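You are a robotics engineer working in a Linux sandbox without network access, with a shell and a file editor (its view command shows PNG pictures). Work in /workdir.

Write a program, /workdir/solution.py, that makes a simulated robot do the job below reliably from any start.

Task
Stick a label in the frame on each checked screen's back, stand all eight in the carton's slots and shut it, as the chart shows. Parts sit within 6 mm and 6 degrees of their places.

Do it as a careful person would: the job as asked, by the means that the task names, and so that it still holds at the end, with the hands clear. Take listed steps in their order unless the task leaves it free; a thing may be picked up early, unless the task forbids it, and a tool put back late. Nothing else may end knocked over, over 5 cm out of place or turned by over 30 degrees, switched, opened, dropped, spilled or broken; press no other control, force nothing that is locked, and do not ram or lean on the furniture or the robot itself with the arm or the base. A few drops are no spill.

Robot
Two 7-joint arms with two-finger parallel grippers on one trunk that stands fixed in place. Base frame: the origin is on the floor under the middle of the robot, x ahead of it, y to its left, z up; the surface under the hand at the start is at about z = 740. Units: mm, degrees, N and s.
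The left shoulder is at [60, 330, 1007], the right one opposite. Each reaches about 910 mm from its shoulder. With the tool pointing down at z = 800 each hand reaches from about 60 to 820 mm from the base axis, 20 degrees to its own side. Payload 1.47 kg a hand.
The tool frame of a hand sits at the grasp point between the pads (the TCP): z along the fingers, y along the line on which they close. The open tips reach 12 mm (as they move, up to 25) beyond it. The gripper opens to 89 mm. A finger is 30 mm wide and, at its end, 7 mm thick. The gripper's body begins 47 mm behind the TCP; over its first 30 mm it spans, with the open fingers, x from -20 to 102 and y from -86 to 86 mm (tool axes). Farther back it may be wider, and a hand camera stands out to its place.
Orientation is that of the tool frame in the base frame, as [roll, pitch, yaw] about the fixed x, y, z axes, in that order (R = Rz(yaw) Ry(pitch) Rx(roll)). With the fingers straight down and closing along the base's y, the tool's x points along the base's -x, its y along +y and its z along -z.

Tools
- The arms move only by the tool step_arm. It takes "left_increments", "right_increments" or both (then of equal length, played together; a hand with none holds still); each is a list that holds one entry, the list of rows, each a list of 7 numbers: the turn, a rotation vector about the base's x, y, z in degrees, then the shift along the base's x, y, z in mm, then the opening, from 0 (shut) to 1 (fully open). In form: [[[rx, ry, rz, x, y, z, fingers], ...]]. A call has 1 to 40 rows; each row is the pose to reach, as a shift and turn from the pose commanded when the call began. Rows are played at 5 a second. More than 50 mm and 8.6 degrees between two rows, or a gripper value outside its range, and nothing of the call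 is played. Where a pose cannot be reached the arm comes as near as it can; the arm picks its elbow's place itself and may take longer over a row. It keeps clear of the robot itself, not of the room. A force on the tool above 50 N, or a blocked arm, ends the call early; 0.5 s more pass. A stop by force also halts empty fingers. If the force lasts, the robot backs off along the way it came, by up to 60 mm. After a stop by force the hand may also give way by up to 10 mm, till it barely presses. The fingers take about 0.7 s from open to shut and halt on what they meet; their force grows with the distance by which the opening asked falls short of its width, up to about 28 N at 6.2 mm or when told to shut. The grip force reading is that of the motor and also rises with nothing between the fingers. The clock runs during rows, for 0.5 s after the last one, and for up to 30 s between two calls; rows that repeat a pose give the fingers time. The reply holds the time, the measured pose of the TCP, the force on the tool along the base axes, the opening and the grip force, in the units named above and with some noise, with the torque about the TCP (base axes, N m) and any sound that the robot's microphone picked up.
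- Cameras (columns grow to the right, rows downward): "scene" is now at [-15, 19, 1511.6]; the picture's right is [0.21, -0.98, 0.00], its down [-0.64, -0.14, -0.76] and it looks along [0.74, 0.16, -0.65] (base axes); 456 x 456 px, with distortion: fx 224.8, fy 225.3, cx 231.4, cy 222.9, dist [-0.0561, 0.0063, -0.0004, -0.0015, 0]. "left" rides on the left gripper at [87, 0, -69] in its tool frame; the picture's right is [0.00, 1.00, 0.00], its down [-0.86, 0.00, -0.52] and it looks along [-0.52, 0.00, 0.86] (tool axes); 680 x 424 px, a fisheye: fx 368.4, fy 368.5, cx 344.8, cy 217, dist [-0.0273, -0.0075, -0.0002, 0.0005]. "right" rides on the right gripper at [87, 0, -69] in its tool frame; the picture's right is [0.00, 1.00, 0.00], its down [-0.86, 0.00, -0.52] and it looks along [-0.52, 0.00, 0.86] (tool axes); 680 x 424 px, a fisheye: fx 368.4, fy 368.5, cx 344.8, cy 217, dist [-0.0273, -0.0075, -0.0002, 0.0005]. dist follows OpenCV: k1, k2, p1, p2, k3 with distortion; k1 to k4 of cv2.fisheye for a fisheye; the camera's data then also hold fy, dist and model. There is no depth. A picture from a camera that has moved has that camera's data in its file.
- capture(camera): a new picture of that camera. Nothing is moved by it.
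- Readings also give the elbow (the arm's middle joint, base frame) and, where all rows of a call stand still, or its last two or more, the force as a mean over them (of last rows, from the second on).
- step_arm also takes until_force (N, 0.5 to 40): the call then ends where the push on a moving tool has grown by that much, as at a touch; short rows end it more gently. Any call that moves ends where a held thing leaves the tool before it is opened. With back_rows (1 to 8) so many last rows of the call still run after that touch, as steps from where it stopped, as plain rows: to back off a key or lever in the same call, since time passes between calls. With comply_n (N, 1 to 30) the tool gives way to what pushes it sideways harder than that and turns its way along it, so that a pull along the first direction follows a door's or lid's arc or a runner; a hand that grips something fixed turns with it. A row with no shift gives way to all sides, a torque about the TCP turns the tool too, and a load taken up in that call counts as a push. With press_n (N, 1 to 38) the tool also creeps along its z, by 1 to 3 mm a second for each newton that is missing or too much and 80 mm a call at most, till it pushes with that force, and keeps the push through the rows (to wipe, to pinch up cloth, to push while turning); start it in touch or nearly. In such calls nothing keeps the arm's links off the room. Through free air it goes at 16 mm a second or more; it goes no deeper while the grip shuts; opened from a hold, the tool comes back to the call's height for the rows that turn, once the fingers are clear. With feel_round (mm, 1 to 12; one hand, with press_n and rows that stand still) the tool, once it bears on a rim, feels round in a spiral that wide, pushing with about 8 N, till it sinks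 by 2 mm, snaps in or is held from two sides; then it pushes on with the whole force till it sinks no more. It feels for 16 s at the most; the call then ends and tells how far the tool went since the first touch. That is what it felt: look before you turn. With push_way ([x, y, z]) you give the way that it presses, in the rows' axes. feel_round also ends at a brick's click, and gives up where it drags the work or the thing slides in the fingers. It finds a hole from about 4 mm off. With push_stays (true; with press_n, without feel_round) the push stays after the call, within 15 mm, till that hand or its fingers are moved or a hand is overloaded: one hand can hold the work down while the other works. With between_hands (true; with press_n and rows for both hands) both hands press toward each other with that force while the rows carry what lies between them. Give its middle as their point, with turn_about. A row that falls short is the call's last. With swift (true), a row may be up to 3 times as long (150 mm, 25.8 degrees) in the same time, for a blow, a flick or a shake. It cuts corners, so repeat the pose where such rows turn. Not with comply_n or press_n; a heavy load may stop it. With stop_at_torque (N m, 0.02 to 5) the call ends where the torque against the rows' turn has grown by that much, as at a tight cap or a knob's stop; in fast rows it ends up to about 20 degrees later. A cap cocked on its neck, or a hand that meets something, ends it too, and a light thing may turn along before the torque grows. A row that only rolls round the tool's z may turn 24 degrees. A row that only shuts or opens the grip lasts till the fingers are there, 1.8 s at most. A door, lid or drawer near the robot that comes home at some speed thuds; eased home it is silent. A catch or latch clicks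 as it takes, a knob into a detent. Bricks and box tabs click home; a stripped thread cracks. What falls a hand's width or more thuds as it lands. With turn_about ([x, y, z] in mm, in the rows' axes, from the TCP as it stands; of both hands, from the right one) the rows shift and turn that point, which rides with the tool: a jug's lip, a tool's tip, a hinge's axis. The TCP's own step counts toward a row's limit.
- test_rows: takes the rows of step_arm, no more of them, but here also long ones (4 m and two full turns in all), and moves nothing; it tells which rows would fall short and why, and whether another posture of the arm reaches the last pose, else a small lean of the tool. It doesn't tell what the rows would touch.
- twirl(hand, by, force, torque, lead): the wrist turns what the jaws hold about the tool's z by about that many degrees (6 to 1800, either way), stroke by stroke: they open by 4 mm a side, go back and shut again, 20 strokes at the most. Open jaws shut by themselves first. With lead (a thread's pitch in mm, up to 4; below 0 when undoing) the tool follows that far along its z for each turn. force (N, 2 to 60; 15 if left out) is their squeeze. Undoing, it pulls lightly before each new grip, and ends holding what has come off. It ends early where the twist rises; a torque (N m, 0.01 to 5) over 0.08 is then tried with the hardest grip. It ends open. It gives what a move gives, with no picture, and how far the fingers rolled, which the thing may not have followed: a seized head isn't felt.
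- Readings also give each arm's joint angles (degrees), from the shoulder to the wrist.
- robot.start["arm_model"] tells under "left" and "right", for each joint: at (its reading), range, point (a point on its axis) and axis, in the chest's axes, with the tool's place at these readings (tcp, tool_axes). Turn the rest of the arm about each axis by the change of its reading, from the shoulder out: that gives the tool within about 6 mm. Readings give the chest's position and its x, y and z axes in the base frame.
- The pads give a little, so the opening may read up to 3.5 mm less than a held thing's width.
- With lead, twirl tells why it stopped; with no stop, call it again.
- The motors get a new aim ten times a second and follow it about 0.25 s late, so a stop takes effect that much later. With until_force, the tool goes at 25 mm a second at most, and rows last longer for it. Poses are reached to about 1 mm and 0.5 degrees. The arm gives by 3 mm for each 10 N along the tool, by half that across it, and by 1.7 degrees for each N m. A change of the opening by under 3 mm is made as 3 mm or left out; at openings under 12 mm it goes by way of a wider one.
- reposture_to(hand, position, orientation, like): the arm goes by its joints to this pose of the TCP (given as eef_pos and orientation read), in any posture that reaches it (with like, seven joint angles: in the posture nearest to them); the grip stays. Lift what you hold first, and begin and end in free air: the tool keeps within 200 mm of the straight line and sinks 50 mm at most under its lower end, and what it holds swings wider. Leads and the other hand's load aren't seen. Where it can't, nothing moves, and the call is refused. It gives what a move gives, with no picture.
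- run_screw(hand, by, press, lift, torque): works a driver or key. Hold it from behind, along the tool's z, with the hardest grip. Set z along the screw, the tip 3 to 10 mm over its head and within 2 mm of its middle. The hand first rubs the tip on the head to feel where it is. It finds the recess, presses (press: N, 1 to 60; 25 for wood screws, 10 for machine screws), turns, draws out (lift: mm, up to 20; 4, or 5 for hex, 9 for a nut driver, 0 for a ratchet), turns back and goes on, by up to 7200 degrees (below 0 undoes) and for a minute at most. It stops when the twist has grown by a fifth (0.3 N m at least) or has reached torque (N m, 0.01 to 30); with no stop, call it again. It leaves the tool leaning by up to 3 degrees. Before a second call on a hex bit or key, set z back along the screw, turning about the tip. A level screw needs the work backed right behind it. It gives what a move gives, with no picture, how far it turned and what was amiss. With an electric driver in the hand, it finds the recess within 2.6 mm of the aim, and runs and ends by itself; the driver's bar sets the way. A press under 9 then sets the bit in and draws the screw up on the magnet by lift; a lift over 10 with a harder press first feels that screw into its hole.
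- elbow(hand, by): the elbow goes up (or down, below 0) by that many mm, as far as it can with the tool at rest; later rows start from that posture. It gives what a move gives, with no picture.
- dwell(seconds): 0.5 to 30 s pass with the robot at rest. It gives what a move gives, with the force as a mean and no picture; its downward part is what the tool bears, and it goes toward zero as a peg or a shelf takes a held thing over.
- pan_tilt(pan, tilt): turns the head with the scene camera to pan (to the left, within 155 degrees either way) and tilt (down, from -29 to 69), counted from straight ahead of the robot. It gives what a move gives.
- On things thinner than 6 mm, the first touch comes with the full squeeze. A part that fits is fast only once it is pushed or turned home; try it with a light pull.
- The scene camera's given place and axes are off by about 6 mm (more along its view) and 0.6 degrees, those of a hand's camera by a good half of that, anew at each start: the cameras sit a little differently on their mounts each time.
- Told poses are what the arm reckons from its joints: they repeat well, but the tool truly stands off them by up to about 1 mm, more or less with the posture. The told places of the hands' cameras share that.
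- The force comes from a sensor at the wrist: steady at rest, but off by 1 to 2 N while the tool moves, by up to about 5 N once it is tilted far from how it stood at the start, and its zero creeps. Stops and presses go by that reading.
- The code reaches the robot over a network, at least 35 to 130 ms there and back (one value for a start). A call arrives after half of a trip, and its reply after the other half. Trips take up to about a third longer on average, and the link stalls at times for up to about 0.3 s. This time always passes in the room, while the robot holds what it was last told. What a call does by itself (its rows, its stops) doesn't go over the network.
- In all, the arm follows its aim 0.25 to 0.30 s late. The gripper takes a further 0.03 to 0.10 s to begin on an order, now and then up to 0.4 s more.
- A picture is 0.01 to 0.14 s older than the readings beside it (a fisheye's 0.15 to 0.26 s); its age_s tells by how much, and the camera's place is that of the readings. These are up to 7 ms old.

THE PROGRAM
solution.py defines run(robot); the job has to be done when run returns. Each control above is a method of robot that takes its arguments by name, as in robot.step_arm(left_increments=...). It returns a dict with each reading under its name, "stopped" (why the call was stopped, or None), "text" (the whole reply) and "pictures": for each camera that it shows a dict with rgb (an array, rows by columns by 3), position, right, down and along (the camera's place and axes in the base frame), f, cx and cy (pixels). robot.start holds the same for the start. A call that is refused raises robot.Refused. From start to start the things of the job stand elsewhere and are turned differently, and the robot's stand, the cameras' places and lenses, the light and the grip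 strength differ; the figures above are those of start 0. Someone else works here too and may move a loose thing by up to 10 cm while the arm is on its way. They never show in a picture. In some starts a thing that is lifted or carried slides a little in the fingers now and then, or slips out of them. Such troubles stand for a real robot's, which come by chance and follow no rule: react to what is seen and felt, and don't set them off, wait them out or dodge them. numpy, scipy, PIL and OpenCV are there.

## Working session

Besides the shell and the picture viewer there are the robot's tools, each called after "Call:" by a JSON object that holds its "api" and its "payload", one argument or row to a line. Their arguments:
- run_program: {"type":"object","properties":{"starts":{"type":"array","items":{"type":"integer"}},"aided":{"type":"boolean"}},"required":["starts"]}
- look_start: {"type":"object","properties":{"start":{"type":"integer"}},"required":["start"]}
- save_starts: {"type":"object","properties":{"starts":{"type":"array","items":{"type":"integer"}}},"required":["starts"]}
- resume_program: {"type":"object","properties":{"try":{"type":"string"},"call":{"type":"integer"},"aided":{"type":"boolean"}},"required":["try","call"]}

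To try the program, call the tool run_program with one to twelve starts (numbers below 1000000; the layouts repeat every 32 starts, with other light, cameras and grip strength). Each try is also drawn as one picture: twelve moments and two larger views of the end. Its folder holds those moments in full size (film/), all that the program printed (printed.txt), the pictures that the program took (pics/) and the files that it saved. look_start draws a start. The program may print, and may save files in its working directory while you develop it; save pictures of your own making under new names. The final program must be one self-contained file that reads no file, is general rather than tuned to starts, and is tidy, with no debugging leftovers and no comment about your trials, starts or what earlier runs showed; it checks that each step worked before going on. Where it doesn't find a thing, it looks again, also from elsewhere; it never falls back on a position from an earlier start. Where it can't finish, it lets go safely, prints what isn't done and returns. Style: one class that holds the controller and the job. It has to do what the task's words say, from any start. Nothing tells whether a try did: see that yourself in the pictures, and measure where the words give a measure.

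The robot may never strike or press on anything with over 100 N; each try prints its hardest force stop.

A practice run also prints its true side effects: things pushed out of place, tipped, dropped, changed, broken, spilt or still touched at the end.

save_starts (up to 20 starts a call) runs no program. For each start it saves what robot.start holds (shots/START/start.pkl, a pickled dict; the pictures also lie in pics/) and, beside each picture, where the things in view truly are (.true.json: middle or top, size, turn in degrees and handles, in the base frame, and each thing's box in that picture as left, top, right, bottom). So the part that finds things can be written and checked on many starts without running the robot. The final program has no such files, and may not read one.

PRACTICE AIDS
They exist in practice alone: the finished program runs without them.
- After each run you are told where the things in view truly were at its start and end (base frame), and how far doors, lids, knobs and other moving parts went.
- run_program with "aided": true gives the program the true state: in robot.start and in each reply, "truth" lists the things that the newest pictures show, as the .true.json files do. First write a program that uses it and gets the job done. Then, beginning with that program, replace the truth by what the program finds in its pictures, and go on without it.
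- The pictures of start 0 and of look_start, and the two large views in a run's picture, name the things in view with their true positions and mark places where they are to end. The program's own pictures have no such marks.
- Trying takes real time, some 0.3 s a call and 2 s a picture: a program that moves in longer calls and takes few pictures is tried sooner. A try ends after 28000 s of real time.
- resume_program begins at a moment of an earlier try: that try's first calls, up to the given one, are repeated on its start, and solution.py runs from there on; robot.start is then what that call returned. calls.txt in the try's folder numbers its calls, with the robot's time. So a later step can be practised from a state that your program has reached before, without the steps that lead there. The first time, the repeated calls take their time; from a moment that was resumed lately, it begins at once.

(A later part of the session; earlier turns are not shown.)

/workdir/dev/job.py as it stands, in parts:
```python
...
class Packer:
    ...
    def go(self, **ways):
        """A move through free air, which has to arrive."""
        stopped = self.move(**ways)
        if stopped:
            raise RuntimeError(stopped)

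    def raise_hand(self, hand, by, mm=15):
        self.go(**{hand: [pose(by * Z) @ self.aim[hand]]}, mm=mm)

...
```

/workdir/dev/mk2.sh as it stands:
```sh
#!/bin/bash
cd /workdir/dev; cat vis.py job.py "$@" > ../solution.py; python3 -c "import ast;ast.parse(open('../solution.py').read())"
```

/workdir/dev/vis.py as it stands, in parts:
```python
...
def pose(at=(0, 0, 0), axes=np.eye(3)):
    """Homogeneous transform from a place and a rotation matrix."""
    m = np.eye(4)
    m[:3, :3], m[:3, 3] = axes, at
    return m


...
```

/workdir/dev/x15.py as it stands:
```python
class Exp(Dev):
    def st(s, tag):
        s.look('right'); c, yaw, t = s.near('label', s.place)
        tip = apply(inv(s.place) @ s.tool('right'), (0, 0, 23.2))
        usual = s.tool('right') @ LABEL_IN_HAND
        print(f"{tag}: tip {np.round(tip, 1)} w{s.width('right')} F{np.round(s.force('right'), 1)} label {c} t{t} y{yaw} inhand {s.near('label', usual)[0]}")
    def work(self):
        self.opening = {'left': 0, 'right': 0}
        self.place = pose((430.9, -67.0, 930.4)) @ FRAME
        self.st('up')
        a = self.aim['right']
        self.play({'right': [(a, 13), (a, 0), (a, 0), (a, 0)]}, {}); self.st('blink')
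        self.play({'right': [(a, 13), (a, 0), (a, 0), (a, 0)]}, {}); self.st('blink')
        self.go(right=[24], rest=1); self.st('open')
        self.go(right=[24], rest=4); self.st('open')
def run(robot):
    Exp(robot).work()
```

Call:
{"api": "run_program", "payload": {
  "starts": [65,68,76,77,71,67],
  "aided": true
}}

```text
start 65: the program ran to its end; ended at 499 s after 319 calls; force stops 0; side effects: none; picture: runs/089_start65/film.png
truly, at the start (base frame, mm): checked screen middle [355.0, 430.0, 783.0], turned 0.0 degrees; stock label middle [437.0, -28.0, 815.0], turned -90.0 degrees; checked screen middle [385.0, 430.0, 783.0], turned 0.0 degrees; stock label middle [437.0, -60.0, 815.0], turned -90.0 degrees; checked screen middle [415.0, 430.0, 783.0], turned 0.0 degrees; stock label middle [437.0, -92.0, 815.0], turned -90.0 degrees; checked screen middle [445.0, 430.0, 783.0], turned 0.0 degrees; stock label middle [437.0, -124.0, 815.0], turned -90.0 degrees; checked screen middle [475.0, 430.0, 783.0], turned 0.0 degrees; stock label middle [437.0, -156.0, 815.0], turned -90.0 degrees; checked screen middle [505.0, 430.0, 783.0], turned 0.0 degrees; stock label middle [437.0, -188.0, 815.0], turned -90.0 degrees; checked screen middle [535.0, 430.0, 783.0], turned 0.0 degrees; stock label middle [437.0, -220.0, 815.0], turned -90.0 degrees; checked screen middle [565.0, 430.0, 783.0], turned 0.0 degrees; stock label middle [437.0, -252.0, 815.0], turned -90.0 degrees
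truly, at the end (base frame, mm): checked screen middle [559.0, 149.0, 781.0], turned 180.0 degrees; stock label middle [437.0, -28.0, 815.0], turned -90.0 degrees; checked screen middle [544.0, 150.0, 781.0], turned 180.0 degrees; stock label middle [437.0, -60.0, 815.0], turned -90.0 degrees; checked screen middle [529.0, 149.0, 781.0], turned -180.0 degrees; stock label middle [437.0, -92.0, 815.0], turned -90.0 degrees; checked screen middle [515.0, 150.0, 781.0], turned 180.0 degrees; stock label middle [473.0, 419.0, 780.0], turned 90.0 degrees; checked screen middle [475.0, 429.0, 783.0], turned 2.0 degrees; stock label middle [513.0, 149.0, 789.0], turned 91.0 degrees; checked screen middle [505.0, 430.0, 783.0], turned 0.0 degrees; checked screen middle [535.0, 430.0, 783.0], turned 0.0 degrees; checked screen middle [565.0, 430.0, 783.0], turned 0.0 degrees; slotted screen carton left dust flap middle [504.0, 253.0, 837.0], turned to 142.1 degrees (shut 0.0, open 150.0); slotted screen carton right dust flap middle [505.0, 46.0, 837.0], turned to 142.1 degrees (shut 0.0, open 150.0); slotted screen carton lid middle [616.0, 150.0, 878.0], turned to 127.4 degrees (shut 0.0, open 175.0)
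truly, parts that move: slotted screen carton left dust flap turns from 0 (shut) to 150 (open) degrees: 142.1 at the start, 142.1 to 142.1 on the way, 142.1 at the end; slotted screen carton right dust flap turns from 0 (shut) to 150 (open) degrees: 142.1 at the start, 142.1 to 142.1 on the way, 142.1 at the end; slotted screen carton lid turns from 0 (shut) to 175 (open) degrees: 127.4 at the start, 127.4 to 127.4 on the way, 127.4 at the end
Stopped: the label is neither in its frame nor between the fingers.
labels [1.1 1.7 -0.5] [0.5 -1.5 2.5] [-1 1 0.5] [0.7 -0.2 -0.5] rounds 11110
low {'MAT': 0.98, 'other': 0.88, 'RACK_ROW': 0.69, 'LABEL_ROW': 0.99, 'LABEL': 0.98, 'SCREEN_TOP': 0.62, 'match': 0.62, 'SCREEN': 0.79} t=499
Not done: 4 screens have no label; 4 screens are not in their slots; the dust flaps are not folded in; the lid is not shut.

start 68: the program ran to its end; ended at 904 s after 577 calls; force stops 0; side effects: none; picture: runs/089_start68/film.png
truly, at the start (base frame, mm): checked screen middle [405.0, 230.0, 783.0], turned 0.0 degrees; stock label middle [487.0, -228.0, 815.0], turned -90.0 degrees; checked screen middle [435.0, 230.0, 783.0], turned 0.0 degrees; stock label middle [487.0, -260.0, 815.0], turned -90.0 degrees; checked screen middle [465.0, 230.0, 783.0], turned 0.0 degrees; stock label middle [487.0, -292.0, 815.0], turned -90.0 degrees; checked screen middle [495.0, 230.0, 783.0], turned 0.0 degrees; stock label middle [487.0, -324.0, 815.0], turned -90.0 degrees; checked screen middle [525.0, 230.0, 783.0], turned 0.0 degrees; stock label middle [487.0, -356.0, 815.0], turned -90.0 degrees; checked screen middle [555.0, 230.0, 783.0], turned 0.0 degrees; stock label middle [487.0, -388.0, 815.0], turned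 -90.0 degrees; checked screen middle [585.0, 230.0, 783.0], turned 0.0 degrees; stock label middle [487.0, -420.0, 815.0], turned -90.0 degrees; checked screen middle [615.0, 230.0, 783.0], turned 0.0 degrees; stock label middle [487.0, -452.0, 815.0], turned -90.0 degrees
truly, at the end (base frame, mm): checked screen middle [610.0, -53.0, 781.0], turned 6.0 degrees; stock label middle [503.0, -52.0, 788.0], turned 90.0 degrees; checked screen middle [595.0, -51.0, 781.0], turned 6.0 degrees; stock label middle [519.0, -52.0, 791.0], turned 66.0 degrees; checked screen middle [580.0, -52.0, 781.0], turned 6.0 degrees; stock label middle [534.0, -52.0, 790.0], turned 90.0 degrees; checked screen middle [565.0, -52.0, 781.0], turned 6.0 degrees; stock label middle [548.0, -52.0, 790.0], turned 90.0 degrees; checked screen middle [550.0, -52.0, 781.0], turned 6.0 degrees; checked screen middle [535.0, -52.0, 781.0], turned 6.0 degrees; checked screen middle [520.0, -52.0, 781.0], turned 6.0 degrees; checked screen middle [505.0, -52.0, 781.0], turned 6.0 degrees; slotted screen carton left dust flap middle [555.0, 16.0, 824.0], turned to 1.0 degrees (shut 0.0, open 150.0); slotted screen carton lid middle [558.0, -50.0, 826.0], turned to -0.0 degrees (shut 0.0, open 175.0); slotted screen carton tuck flap middle [490.0, -50.0, 815.0], turned to 4.5 degrees (shut 4.0, open 90.0); slotted screen carton right dust flap middle [555.0, -116.0, 824.0], turned to 1.0 degrees (shut 0.0, open 150.0)
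truly, parts that move: slotted screen carton left dust flap turns from 0 (shut) to 150 (open) degrees: 1 at the start, 1 to 1 on the way, 1 at the end; slotted screen carton lid turns from 0 (shut) to 175 (open) degrees: -0 at the start, -0 to -0 on the way, -0 at the end; slotted screen carton tuck flap turns from 4 (shut) to 90 (open) degrees: 4.5 at the start, 4.5 to 4.5 on the way, 4.5 at the end; slotted screen carton right dust flap turns from 0 (shut) to 150 (open) degrees: 1 at the start, 1 to 1 on the way, 1 at the end
!! t=429 k=4 pick_label/pick_label row 5 (right hand): the held thing left the tool; th [] w 8.1 0.4 at [[466.6, -325.7, 913.7]]
labels [-0.5 0.5 0.5] [-0.8 -0.4 -0.5] [0.5 -0.3 -2] [-0.5 -0.2 -1.5] [-0.7 0.8 -3] [0 0.5 -1] [0 1 0] [-0.3 -1.2 -0.5] rounds 11111111
low {'MAT': 0.95, 'other': 0.78, 'RACK_ROW': 0.69, 'LABEL_ROW': 1.0, 'LABEL': 0.98, 'SCREEN_TOP': 0.63, 'match': 0.92, 'SCREEN': 0.78} t=904
All eight screens are labelled and packed, and the carton is shut.

start 76: the program ran to its end; ended at 919 s after 563 calls; force stops 0; side effects: none; picture: runs/089_start76/film.png
truly, at the start (base frame, mm): checked screen middle [355.0, 380.0, 783.0], turned 0.0 degrees; stock label middle [437.0, -78.0, 815.0], turned -90.0 degrees; checked screen middle [385.0, 380.0, 783.0], turned 0.0 degrees; stock label middle [437.0, -110.0, 815.0], turned -90.0 degrees; checked screen middle [415.0, 380.0, 783.0], turned 0.0 degrees; stock label middle [437.0, -142.0, 815.0], turned -90.0 degrees; checked screen middle [445.0, 380.0, 783.0], turned 0.0 degrees; stock label middle [437.0, -174.0, 815.0], turned -90.0 degrees; checked screen middle [475.0, 380.0, 783.0], turned 0.0 degrees; stock label middle [437.0, -206.0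, 815.0], turned -90.0 degrees; checked screen middle [505.0, 380.0, 783.0], turned 0.0 degrees; stock label middle [437.0, -238.0, 815.0], turned -90.0 degrees; checked screen middle [535.0, 380.0, 783.0], turned 0.0 degrees; stock label middle [437.0, -270.0, 815.0], turned -90.0 degrees; checked screen middle [565.0, 380.0, 783.0], turned 0.0 degrees; stock label middle [437.0, -302.0, 815.0], turned -90.0 degrees
truly, at the end (base frame, mm): checked screen middle [560.0, 99.0, 781.0], turned -15.0 degrees; stock label middle [454.0, 101.0, 790.0], turned -80.0 degrees; checked screen middle [545.0, 100.0, 781.0], turned -15.0 degrees; stock label middle [468.0, 101.0, 790.0], turned 153.0 degrees; checked screen middle [530.0, 101.0, 781.0], turned -15.0 degrees; stock label middle [483.0, 100.0, 791.0], turned -90.0 degrees; checked screen middle [515.0, 101.0, 781.0], turned -16.0 degrees; stock label middle [498.0, 101.0, 789.0], turned 95.0 degrees; checked screen middle [500.0, 101.0, 781.0], turned -15.0 degrees; stock label middle [513.0, 102.0, 790.0], turned -90.0 degrees; checked screen middle [485.0, 100.0, 781.0], turned -147.0 degrees; checked screen middle [470.0, 101.0, 781.0], turned -171.0 degrees; checked screen middle [455.0, 101.0, 781.0], turned -13.0 degrees; slotted screen carton left dust flap middle [505.0, 166.0, 824.0], turned to 1.0 degrees (shut 0.0, open 150.0); slotted screen carton tuck flap middle [440.0, 100.0, 815.0], turned to 4.5 degrees (shut 4.0, open 90.0); slotted screen carton lid middle [507.0, 100.0, 826.0], turned to -0.0 degrees (shut 0.0, open 175.0)
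truly, parts that move: slotted screen carton left dust flap turns from 0 (shut) to 150 (open) degrees: 1 at the start, 1 to 1 on the way, 1 at the end; slotted screen carton tuck flap turns from 4 (shut) to 90 (open) degrees: 4.5 at the start, 4.5 to 4.5 on the way, 4.5 at the end; slotted screen carton lid turns from 0 (shut) to 175 (open) degrees: -0 at the start, -0 to -0 on the way, -0 at the end
!! t=317 k=2 stow_screen/lower_screen row 17 (left hand): F changed by as much as was aske [] w 2.9 31.7 at [[528.5, 59.4, 839.4]]
!! t=653 k=6 pick_screen row 6 (left hand): the held thing left the tool; the [] w 0.0 0.3 at [[533.2, 338.6, 907.9]]
labels [2 0.8 0] [1 -1.5 -2] [0.2 -1.3 0] [-0.5 0.7 0.5] [-0.2 -1 -1] [0.7 1.5 1] [0.2 0 0] [-0.8 0 0.5] rounds 11111111
low {'MAT': 0.96, 'other': 0.73, 'RACK_ROW': 0.66, 'LABEL_ROW': 0.86, 'LABEL': 0.96, 'SCREEN_TOP': 0.59, 'match': 0.93, 'SCREEN': 0.78} t=919
All eight screens are labelled and packed, and the carton is shut.

start 77: the program ran to its end; ended at 966 s after 569 calls; force stops 0; side effects: none; picture: runs/089_start77/film.png
truly, at the start (base frame, mm): checked screen middle [505.0, 280.0, 783.0], turned 0.0 degrees; stock label middle [587.0, -178.0, 815.0], turned -90.0 degrees; checked screen middle [535.0, 280.0, 783.0], turned 0.0 degrees; stock label middle [587.0, -210.0, 815.0], turned -90.0 degrees; checked screen middle [565.0, 280.0, 783.0], turned 0.0 degrees; stock label middle [587.0, -242.0, 815.0], turned -90.0 degrees; checked screen middle [595.0, 280.0, 783.0], turned 0.0 degrees; stock label middle [587.0, -274.0, 815.0], turned -90.0 degrees; checked screen middle [625.0, 280.0, 783.0], turned 0.0 degrees; stock label middle [587.0, -306.0, 815.0], turned -90.0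 degrees; checked screen middle [655.0, 280.0, 783.0], turned 0.0 degrees; stock label middle [587.0, -338.0, 815.0], turned -90.0 degrees; checked screen middle [685.0, 280.0, 783.0], turned 0.0 degrees; stock label middle [587.0, -370.0, 815.0], turned -90.0 degrees; checked screen middle [715.0, 280.0, 783.0], turned 0.0 degrees; stock label middle [587.0, -402.0, 815.0], turned -90.0 degrees
truly, at the end (base frame, mm): checked screen middle [710.0, -1.0, 781.0], turned 16.0 degrees; stock label middle [604.0, 2.0, 789.0], turned 95.0 degrees; checked screen middle [696.0, -1.0, 781.0], turned 17.0 degrees; stock label middle [618.0, 1.0, 790.0], turned -91.0 degrees; checked screen middle [681.0, -1.0, 781.0], turned 16.0 degrees; stock label middle [634.0, 1.0, 788.0], turned -84.0 degrees; checked screen middle [666.0, 0.0, 781.0], turned 16.0 degrees; stock label middle [648.0, 0.0, 789.0], turned 103.0 degrees; checked screen middle [650.0, 0.0, 781.0], turned 15.0 degrees; stock label middle [664.0, -1.0, 790.0], turned 90.0 degrees; checked screen middle [636.0, 2.0, 781.0], turned 15.0 degrees; checked screen middle [620.0, 1.0, 781.0], turned 16.0 degrees; checked screen middle [605.0, 2.0, 781.0], turned 16.0 degrees; slotted screen carton left dust flap middle [655.0, 67.0, 824.0], turned to 1.0 degrees (shut 0.0, open 150.0); slotted screen carton lid middle [657.0, 1.0, 826.0], turned to -0.0 degrees (shut 0.0, open 175.0); slotted screen carton tuck flap middle [590.0, 1.0, 815.0], turned to 4.5 degrees (shut 4.0, open 90.0)
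truly, parts that move: slotted screen carton left dust flap turns from 0 (shut) to 150 (open) degrees: 1 at the start, 1 to 1 on the way, 1 at the end; slotted screen carton lid turns from 0 (shut) to 175 (open) degrees: -0 at the start, -0 to -0 on the way, -0 at the end; slotted screen carton tuck flap turns from 4 (shut) to 90 (open) degrees: 4.5 at the start, 4.5 to 4.5 on the way, 4.5 at the end
!! t=523 k=4 stow_screen/lower_screen row 17 (left hand): F changed by as much as was aske [] w 2.9 32.4 at [[649.3, -37.3, 837.6]]
!! t=823 k=7 stow_screen/secure_screen/inspect_screen slide [-5.7 1.3 -2.8]
labels [0.8 1.7 -1] [12.8 -10.8 -20.5] [1.2 -0.3 -1] [0.3 0.2 -0.5] [0.3 -0.8 -1.5] [0.5 -1.2 0] [0.2 0.3 0.5] [-1 -0.4 -0.5] rounds 10111111
low {'MAT': 0.84, 'other': 0.76, 'RACK_ROW': 0.62, 'LABEL_ROW': 0.99, 'LABEL': 0.88, 'SCREEN_TOP': 0.62, 'match': 0.87, 'SCREEN': 0.74} t=966
Not done: the label on screen 2 is off its frame.

start 71: the program ran to its end; ended at 893 s after 561 calls; force stops 0; side effects: none; picture: runs/089_start71/film.png
truly, at the start (base frame, mm): checked screen middle [405.0, 380.0, 783.0], turned 0.0 degrees; stock label middle [487.0, -78.0, 815.0], turned -90.0 degrees; checked screen middle [435.0, 380.0, 783.0], turned 0.0 degrees; stock label middle [487.0, -110.0, 815.0], turned -90.0 degrees; checked screen middle [465.0, 380.0, 783.0], turned 0.0 degrees; stock label middle [487.0, -142.0, 815.0], turned -90.0 degrees; checked screen middle [495.0, 380.0, 783.0], turned 0.0 degrees; stock label middle [487.0, -174.0, 815.0], turned -90.0 degrees; checked screen middle [525.0, 380.0, 783.0], turned 0.0 degrees; stock label middle [487.0, -206.0, 815.0], turned -90.0 degrees; checked screen middle [555.0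, 380.0, 783.0], turned 0.0 degrees; stock label middle [487.0, -238.0, 815.0], turned -90.0 degrees; checked screen middle [585.0, 380.0, 783.0], turned 0.0 degrees; stock label middle [487.0, -270.0, 815.0], turned -90.0 degrees; checked screen middle [615.0, 380.0, 783.0], turned 0.0 degrees; stock label middle [487.0, -302.0, 815.0], turned -90.0 degrees
truly, at the end (base frame, mm): checked screen middle [610.0, 100.0, 781.0], turned 0.0 degrees; stock label middle [503.0, 101.0, 789.0], turned 121.0 degrees; checked screen middle [595.0, 100.0, 781.0], turned 0.0 degrees; stock label middle [519.0, 99.0, 790.0], turned -90.0 degrees; checked screen middle [580.0, 100.0, 781.0], turned 0.0 degrees; stock label middle [533.0, 101.0, 790.0], turned 87.0 degrees; checked screen middle [566.0, 100.0, 781.0], turned 0.0 degrees; stock label middle [548.0, 99.0, 790.0], turned -90.0 degrees; checked screen middle [550.0, 98.0, 781.0], turned 0.0 degrees; stock label middle [564.0, 101.0, 789.0], turned 90.0 degrees; checked screen middle [535.0, 101.0, 781.0], turned 0.0 degrees; checked screen middle [520.0, 99.0, 781.0], turned 0.0 degrees; checked screen middle [505.0, 100.0, 781.0], turned 0.0 degrees; slotted screen carton left dust flap middle [555.0, 166.0, 824.0], turned to 1.0 degrees (shut 0.0, open 150.0); slotted screen carton lid middle [557.0, 100.0, 826.0], turned to -0.0 degrees (shut 0.0, open 175.0); slotted screen carton tuck flap middle [490.0, 100.0, 815.0], turned to 4.5 degrees (shut 4.0, open 90.0)
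truly, parts that move: slotted screen carton left dust flap turns from 0 (shut) to 150 (open) degrees: 1 at the start, 1 to 1 on the way, 1 at the end; slotted screen carton lid turns from 0 (shut) to 175 (open) degrees: -0 at the start, -0 to -0 on the way, -0 at the end; slotted screen carton tuck flap turns from 4 (shut) to 90 (open) degrees: 4.5 at the start, 4.5 to 4.5 on the way, 4.5 at the end
!! t=427 k=4 pick_label/pick_label row 6 (right hand): the held thing left the tool; th [] w 8.1 0.3 at [[466.8, -173.5, 927.7]]
!! t=518 k=4 stow_screen/lower_screen row 17 (left hand): F changed by as much as was aske [] w 2.8 31.9 at [[551.2, 59.6, 840.4]]
labels [0.2 -1.2 0] [-0.2 -0.5 0.5] [0.8 -1 1] [-0.8 -0.8 0] [-0.5 0.7 0.5] [-0.2 0.5 -0.5] [0 0.5 2] [-0.5 -0.5 0.5] rounds 11111111
low {'MAT': 1.0, 'other': 0.85, 'RACK_ROW': 0.83, 'LABEL_ROW': 0.99, 'LABEL': 0.98, 'SCREEN_TOP': 0.63, 'match': 0.93, 'SCREEN': 0.79} t=893
All eight screens are labelled and packed, and the carton is shut.

start 67: the program ran to its end; ended at 972 s after 630 calls; force stops 0; side effects: none; picture: runs/089_start67/film.png
truly, at the start (base frame, mm): checked screen middle [455.0, 380.0, 783.0], turned 0.0 degrees; stock label middle [537.0, -78.0, 815.0], turned -90.0 degrees; checked screen middle [485.0, 380.0, 783.0], turned 0.0 degrees; stock label middle [537.0, -110.0, 815.0], turned -90.0 degrees; checked screen middle [515.0, 380.0, 783.0], turned 0.0 degrees; stock label middle [537.0, -142.0, 815.0], turned -90.0 degrees; checked screen middle [545.0, 380.0, 783.0], turned 0.0 degrees; stock label middle [537.0, -174.0, 815.0], turned -90.0 degrees; checked screen middle [575.0, 380.0, 783.0], turned 0.0 degrees; stock label middle [537.0, -206.0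, 815.0], turned -90.0 degrees; checked screen middle [605.0, 380.0, 783.0], turned 0.0 degrees; stock label middle [537.0, -238.0, 815.0], turned -90.0 degrees; checked screen middle [635.0, 380.0, 783.0], turned 0.0 degrees; stock label middle [537.0, -270.0, 815.0], turned -90.0 degrees; checked screen middle [665.0, 380.0, 783.0], turned 0.0 degrees; stock label middle [537.0, -302.0, 815.0], turned -90.0 degrees
truly, at the end (base frame, mm): checked screen middle [660.0, 100.0, 781.0], turned 180.0 degrees; checked screen middle [645.0, 100.0, 781.0], turned 180.0 degrees; stock label middle [568.0, 99.0, 791.0], turned 74.0 degrees; checked screen middle [630.0, 101.0, 781.0], turned 180.0 degrees; checked screen middle [616.0, 100.0, 781.0], turned -180.0 degrees; checked screen middle [599.0, 100.0, 781.0], turned 180.0 degrees; checked screen middle [584.0, 100.0, 781.0], turned 0.0 degrees; checked screen middle [570.0, 99.0, 781.0], turned 180.0 degrees; checked screen middle [665.0, 379.0, 783.0], turned 180.0 degrees; slotted screen carton left dust flap middle [604.0, 203.0, 837.0], turned to 142.1 degrees (shut 0.0, open 150.0); slotted screen carton lid middle [715.0, 101.0, 879.0], turned to 126.4 degrees (shut 0.0, open 175.0); slotted screen carton tuck flap middle [748.0, 101.0, 942.0], turned to 18.6 degrees (shut 4.0, open 90.0); slotted screen carton middle [606.0, 100.0, 781.0], turned -90.0 degrees; slotted screen carton right dust flap middle [605.0, -4.0, 837.0], turned to 142.1 degrees (shut 0.0, open 150.0); orange stock carton middle [985.0, 464.0, 791.0], turned -90.0 degrees; orange stock carton middle [985.0, 572.0, 894.0], turned -89.0 degrees
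truly, parts that move: slotted screen carton left dust flap turns from 0 (shut) to 150 (open) degrees: 142.1 at the start, 142.1 to 142.1 on the way, 142.1 at the end; slotted screen carton lid turns from 0 (shut) to 175 (open) degrees: 126.4 at the start, 126.4 to 126.4 on the way, 126.4 at the end; slotted screen carton tuck flap turns from 4 (shut) to 90 (open) degrees: 18.6 at the start, 18.6 to 18.6 on the way, 18.6 at the end; slotted screen carton right dust flap turns from 0 (shut) to 150 (open) degrees: 142.1 at the start, 142.1 to 142.1 on the way, 142.1 at the end
!! t=153 k=1 pick_label/pick_label row 5 (right hand): the held thing left the tool; th [] w 7.9 0.3 at [[517.8, -269.2, 909.5]]
!! t=876 k=7 stick_label/stick_label/secure_screen/inspect_screen slide [-1.8 -6.4 3.9]
!! t=915 k=7 stick_label/stick_label/secure_screen/inspect_screen slide [1.3 -7.2 5.5]
Stopped: the label is neither in its frame nor between the fingers.
labels [-1 0 -0.5] [-1.1 1.4 1] [1 0.8 0.5] [0.3 -0.2 1.5] [0.2 -0.5 -1.5] [-1 -0.8 0.5] [0.5 0.8 0] rounds 45431110
low {'MAT': 0.66, 'other': 0.76, 'RACK_ROW': 0.65, 'LABEL_ROW': 0.92, 'LABEL': 0.95, 'SCREEN_TOP': 0.62, 'match': 0.53, 'SCREEN': 0.78} t=972
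Not done: 1 screens have no label; 1 screens are not in their slots; the dust flaps are not folded in; the lid is not shut.
```

```bash
cd /workdir/runs; for d in 089_start65 089_start77 089_start67; do echo == $d; grep -E "^X|match|STATE cycle" $d/log.txt | grep -B2 -A3 -E "^X d[0-9.-]+ n" | cut -c1-150; done; grep -E "^X" 089_start67/log.txt | cut -c1-170; cd /workdir/dev; python3 - <<'E'
s=open('x15.py').read()
a=s.index("        self.st('up')"); b=s.index("def run(")
s=s[:a]+"""        for i in range(5):
            self.go(right=[pose((0, 0, -1.5)) @ self.aim['right']], rest=3); self.st('down')
        self.raise_hand('right', 8, mm=2); self.st('up')
        self.go(right=[24], rest=1); self.st('open')
"""+s[b:]
open('x15.py','w').write(s)
E
./mk2.sh dbg.py x15.py
```

```text
== 089_start65
STATE cycle4 t=411.0
  match 42 [-0.5 -1.7 0 0 0 -1] score 0.93
X d7.3 n F-0.0 z2.6 w23.9 | T F3.9 z-0.2 w32.0 |
  match 45 [10.5 -12.3 0 0 0 -20.5] score 0.62
  match 47 [10.9 -12.7 0 0 0 -20.5] score 0.62
== 089_start77
STATE cycle1 t=119.0
  match 18 [-1.6 -1.9 0 0 0 -2.5] score 0.94
X d8.4 n F0.2 z3.2 w24.1 | T F3.9 z0.1 w32.0 |
  match 21 [12.8 -10.8 0 0 0 -20.5] score 0.87
STATE cycle2 t=211.4
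  match 26 [-0.5 0.5 0 0 0 1.5] score 0.94
== 089_start67
STATE cycle7 t=840.5
  match 66 [-0.2 -1.7 0 0 0 -1] score 0.94
X d7.0 n F0.9 z2.4 w24.1 | T F4.5 z0.4 w32.0 |
  match 71 [5.2 13.8 0 0 0 -1.5] score 0.53
  match 73 [5.5 13.5 0 0 0 0] score 0.53
X d5.0 T F3.3 z5.0 w24.4 | T F3.6 z2.1 w24.4 | T F4.0 z1.7 w23.8 | T F3.5 z2.0 w24.1 | n F0.9 z3.0 w24.1 | T F4.0 z1.4 w32.0 |
X d6.8 T F2.8 z6.5 w24.4 | T F3.8 z2.0 w24.4 | T F4.0 z2.2 w24.4 | T F3.6 z2.3 w23.8 | T F4.3 z2.5 w23.8 | T F4.3 z0.7 w32.0 |
X d7.5 T F3.0 z5.6 w24.4 | T F2.8 z2.5 w23.8 | T F3.6 z2.1 w23.8 | T F3.8 z2.0 w23.8 | n F1.0 z2.9 w23.8 | T F3.9 z1.2 w31.7 |
X d7.0 T F3.3 z5.5 w24.4 | T F2.7 z2.0 w24.4 | T F3.5 z1.9 w23.8 | n F0.5 z2.8 w23.8 | T F4.3 z1.0 w32.0 |
X d6.5 T F2.9 z4.8 w24.4 | n F0.8 z3.2 w23.8 | T F4.0 z1.0 w31.7 |
X d8.1 T F3.5 z5.2 w24.4 | n F1.1 z2.7 w23.8 | T F4.0 z0.7 w31.7 |
X d6.0 T F3.1 z2.9 w24.8 | n F0.7 z2.8 w24.1 | T F4.3 z0.7 w32.0 |
X d7.0 n F0.9 z2.4 w24.1 | T F4.5 z0.4 w32.0 |
```

Call:
{"api": "resume_program", "payload": {
  "try": "076_start36",
  "call": 428,
  "aided": true
}}

```text
start 36: the program ran to its end; ended at 684 s after 14 calls; force stops 0; side effects: lcd is still touched; picture: runs/090_start36/film.png
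truly, at the start (base frame, mm): checked screen middle [405.0, 230.0, 783.0], turned 0.0 degrees; stock label middle [487.0, -228.0, 815.0], turned -90.0 degrees; checked screen middle [435.0, 230.0, 783.0], turned 0.0 degrees; stock label middle [487.0, -260.0, 815.0], turned -90.0 degrees; checked screen middle [465.0, 230.0, 783.0], turned 0.0 degrees; stock label middle [487.0, -292.0, 815.0], turned -90.0 degrees; checked screen middle [495.0, 230.0, 783.0], turned 0.0 degrees; stock label middle [487.0, -324.0, 815.0], turned -90.0 degrees; checked screen middle [525.0, 230.0, 783.0], turned 0.0 degrees; stock label middle [487.0, -356.0, 815.0], turned -90.0 degrees; checked screen middle [555.0, 230.0, 783.0], turned 0.0 degrees; stock label middle [487.0, -388.0, 815.0], turned -90.0 degrees; checked screen middle [585.0, 230.0, 783.0], turned 0.0 degrees; stock label middle [487.0, -420.0, 815.0], turned -90.0 degrees; checked screen middle [615.0, 230.0, 783.0], turned 0.0 degrees; stock label middle [487.0, -452.0, 815.0], turned -90.0 degrees
truly, at the end (base frame, mm): checked screen middle [611.0, -49.0, 781.0], turned -180.0 degrees; stock label middle [487.0, -228.0, 815.0], turned -90.0 degrees; checked screen middle [596.0, -48.0, 781.0], turned -180.0 degrees; stock label middle [439.0, -71.0, 930.0], turned -127.0 degrees; checked screen middle [581.0, -48.0, 781.0], turned -178.0 degrees; stock label middle [534.0, -47.0, 790.0], turned 90.0 degrees; checked screen middle [566.0, -48.0, 781.0], turned -180.0 degrees; stock label middle [550.0, -49.0, 789.0], turned 148.0 degrees; checked screen middle [551.0, -49.0, 781.0], turned -180.0 degrees; stock label middle [565.0, -48.0, 789.0], turned -170.0 degrees; checked screen middle [535.0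, -47.0, 781.0], turned -178.0 degrees; stock label middle [579.0, -48.0, 788.0], turned -91.0 degrees; checked screen middle [428.0, -66.0, 928.0], turned -90.0 degrees; stock label middle [595.0, -50.0, 788.0], turned 175.0 degrees; stock label middle [610.0, -51.0, 790.0], turned 178.0 degrees; slotted screen carton right dust flap middle [555.0, -152.0, 837.0], turned to 142.1 degrees (shut 0.0, open 150.0)
truly, parts that move: slotted screen carton right dust flap turns from 0 (shut) to 150 (open) degrees: 142.1 at the start, 142.1 to 142.1 on the way, 142.1 at the end
down: tip [-5.5  0.2 22.3] w0.5 F[-0.2 -0.   1.2] label [3.1, -0.2, 13.6] t45 y-88.0 inhand [-0.6, -0.4, -0.0]
down: tip [-5.7  0.2 21. ] w0.5 F[-0.6 -0.   2.5] label [3.1, -0.2, 12.6] t44 y-89.0 inhand [-0.6, -0.4, 0.3]
down: tip [-6.   0.6 20.3] w0.7 F[-0.7 -0.2  3.6] label [3.1, -0.2, 11.6] t43 y-87.0 inhand [-0.2, -0.8, 0.3]
down: tip [-6.2  0.7 19.3] w0.7 F[-0.8 -0.4  4.9] label [3.1, 0.8, 11.6] t42 y-89.0 inhand [-0.8, 0.1, 1.1]
down: tip [-6.5  1.3 18.7] w0.7 F[-0.9 -1.   5.8] label [3.1, 0.8, 10.6] t41 y-89.0 inhand [-0.3, -0.5, 1.0]
up: tip [-5.9  0.3 23.5] w0.5 F[-0.1  0.1  0.3] label [2.1, -0.2, 14.6] t45 y-88.0 inhand [-0.9, -0.5, -0.5]
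open: tip [-5.8  0.3 23.6] w24.0 F[-0.1  0.   0.1] label [8.1, -12.2, -0.4] t0 y-127.0 inhand [14.0, -12.5, -7.0]
```

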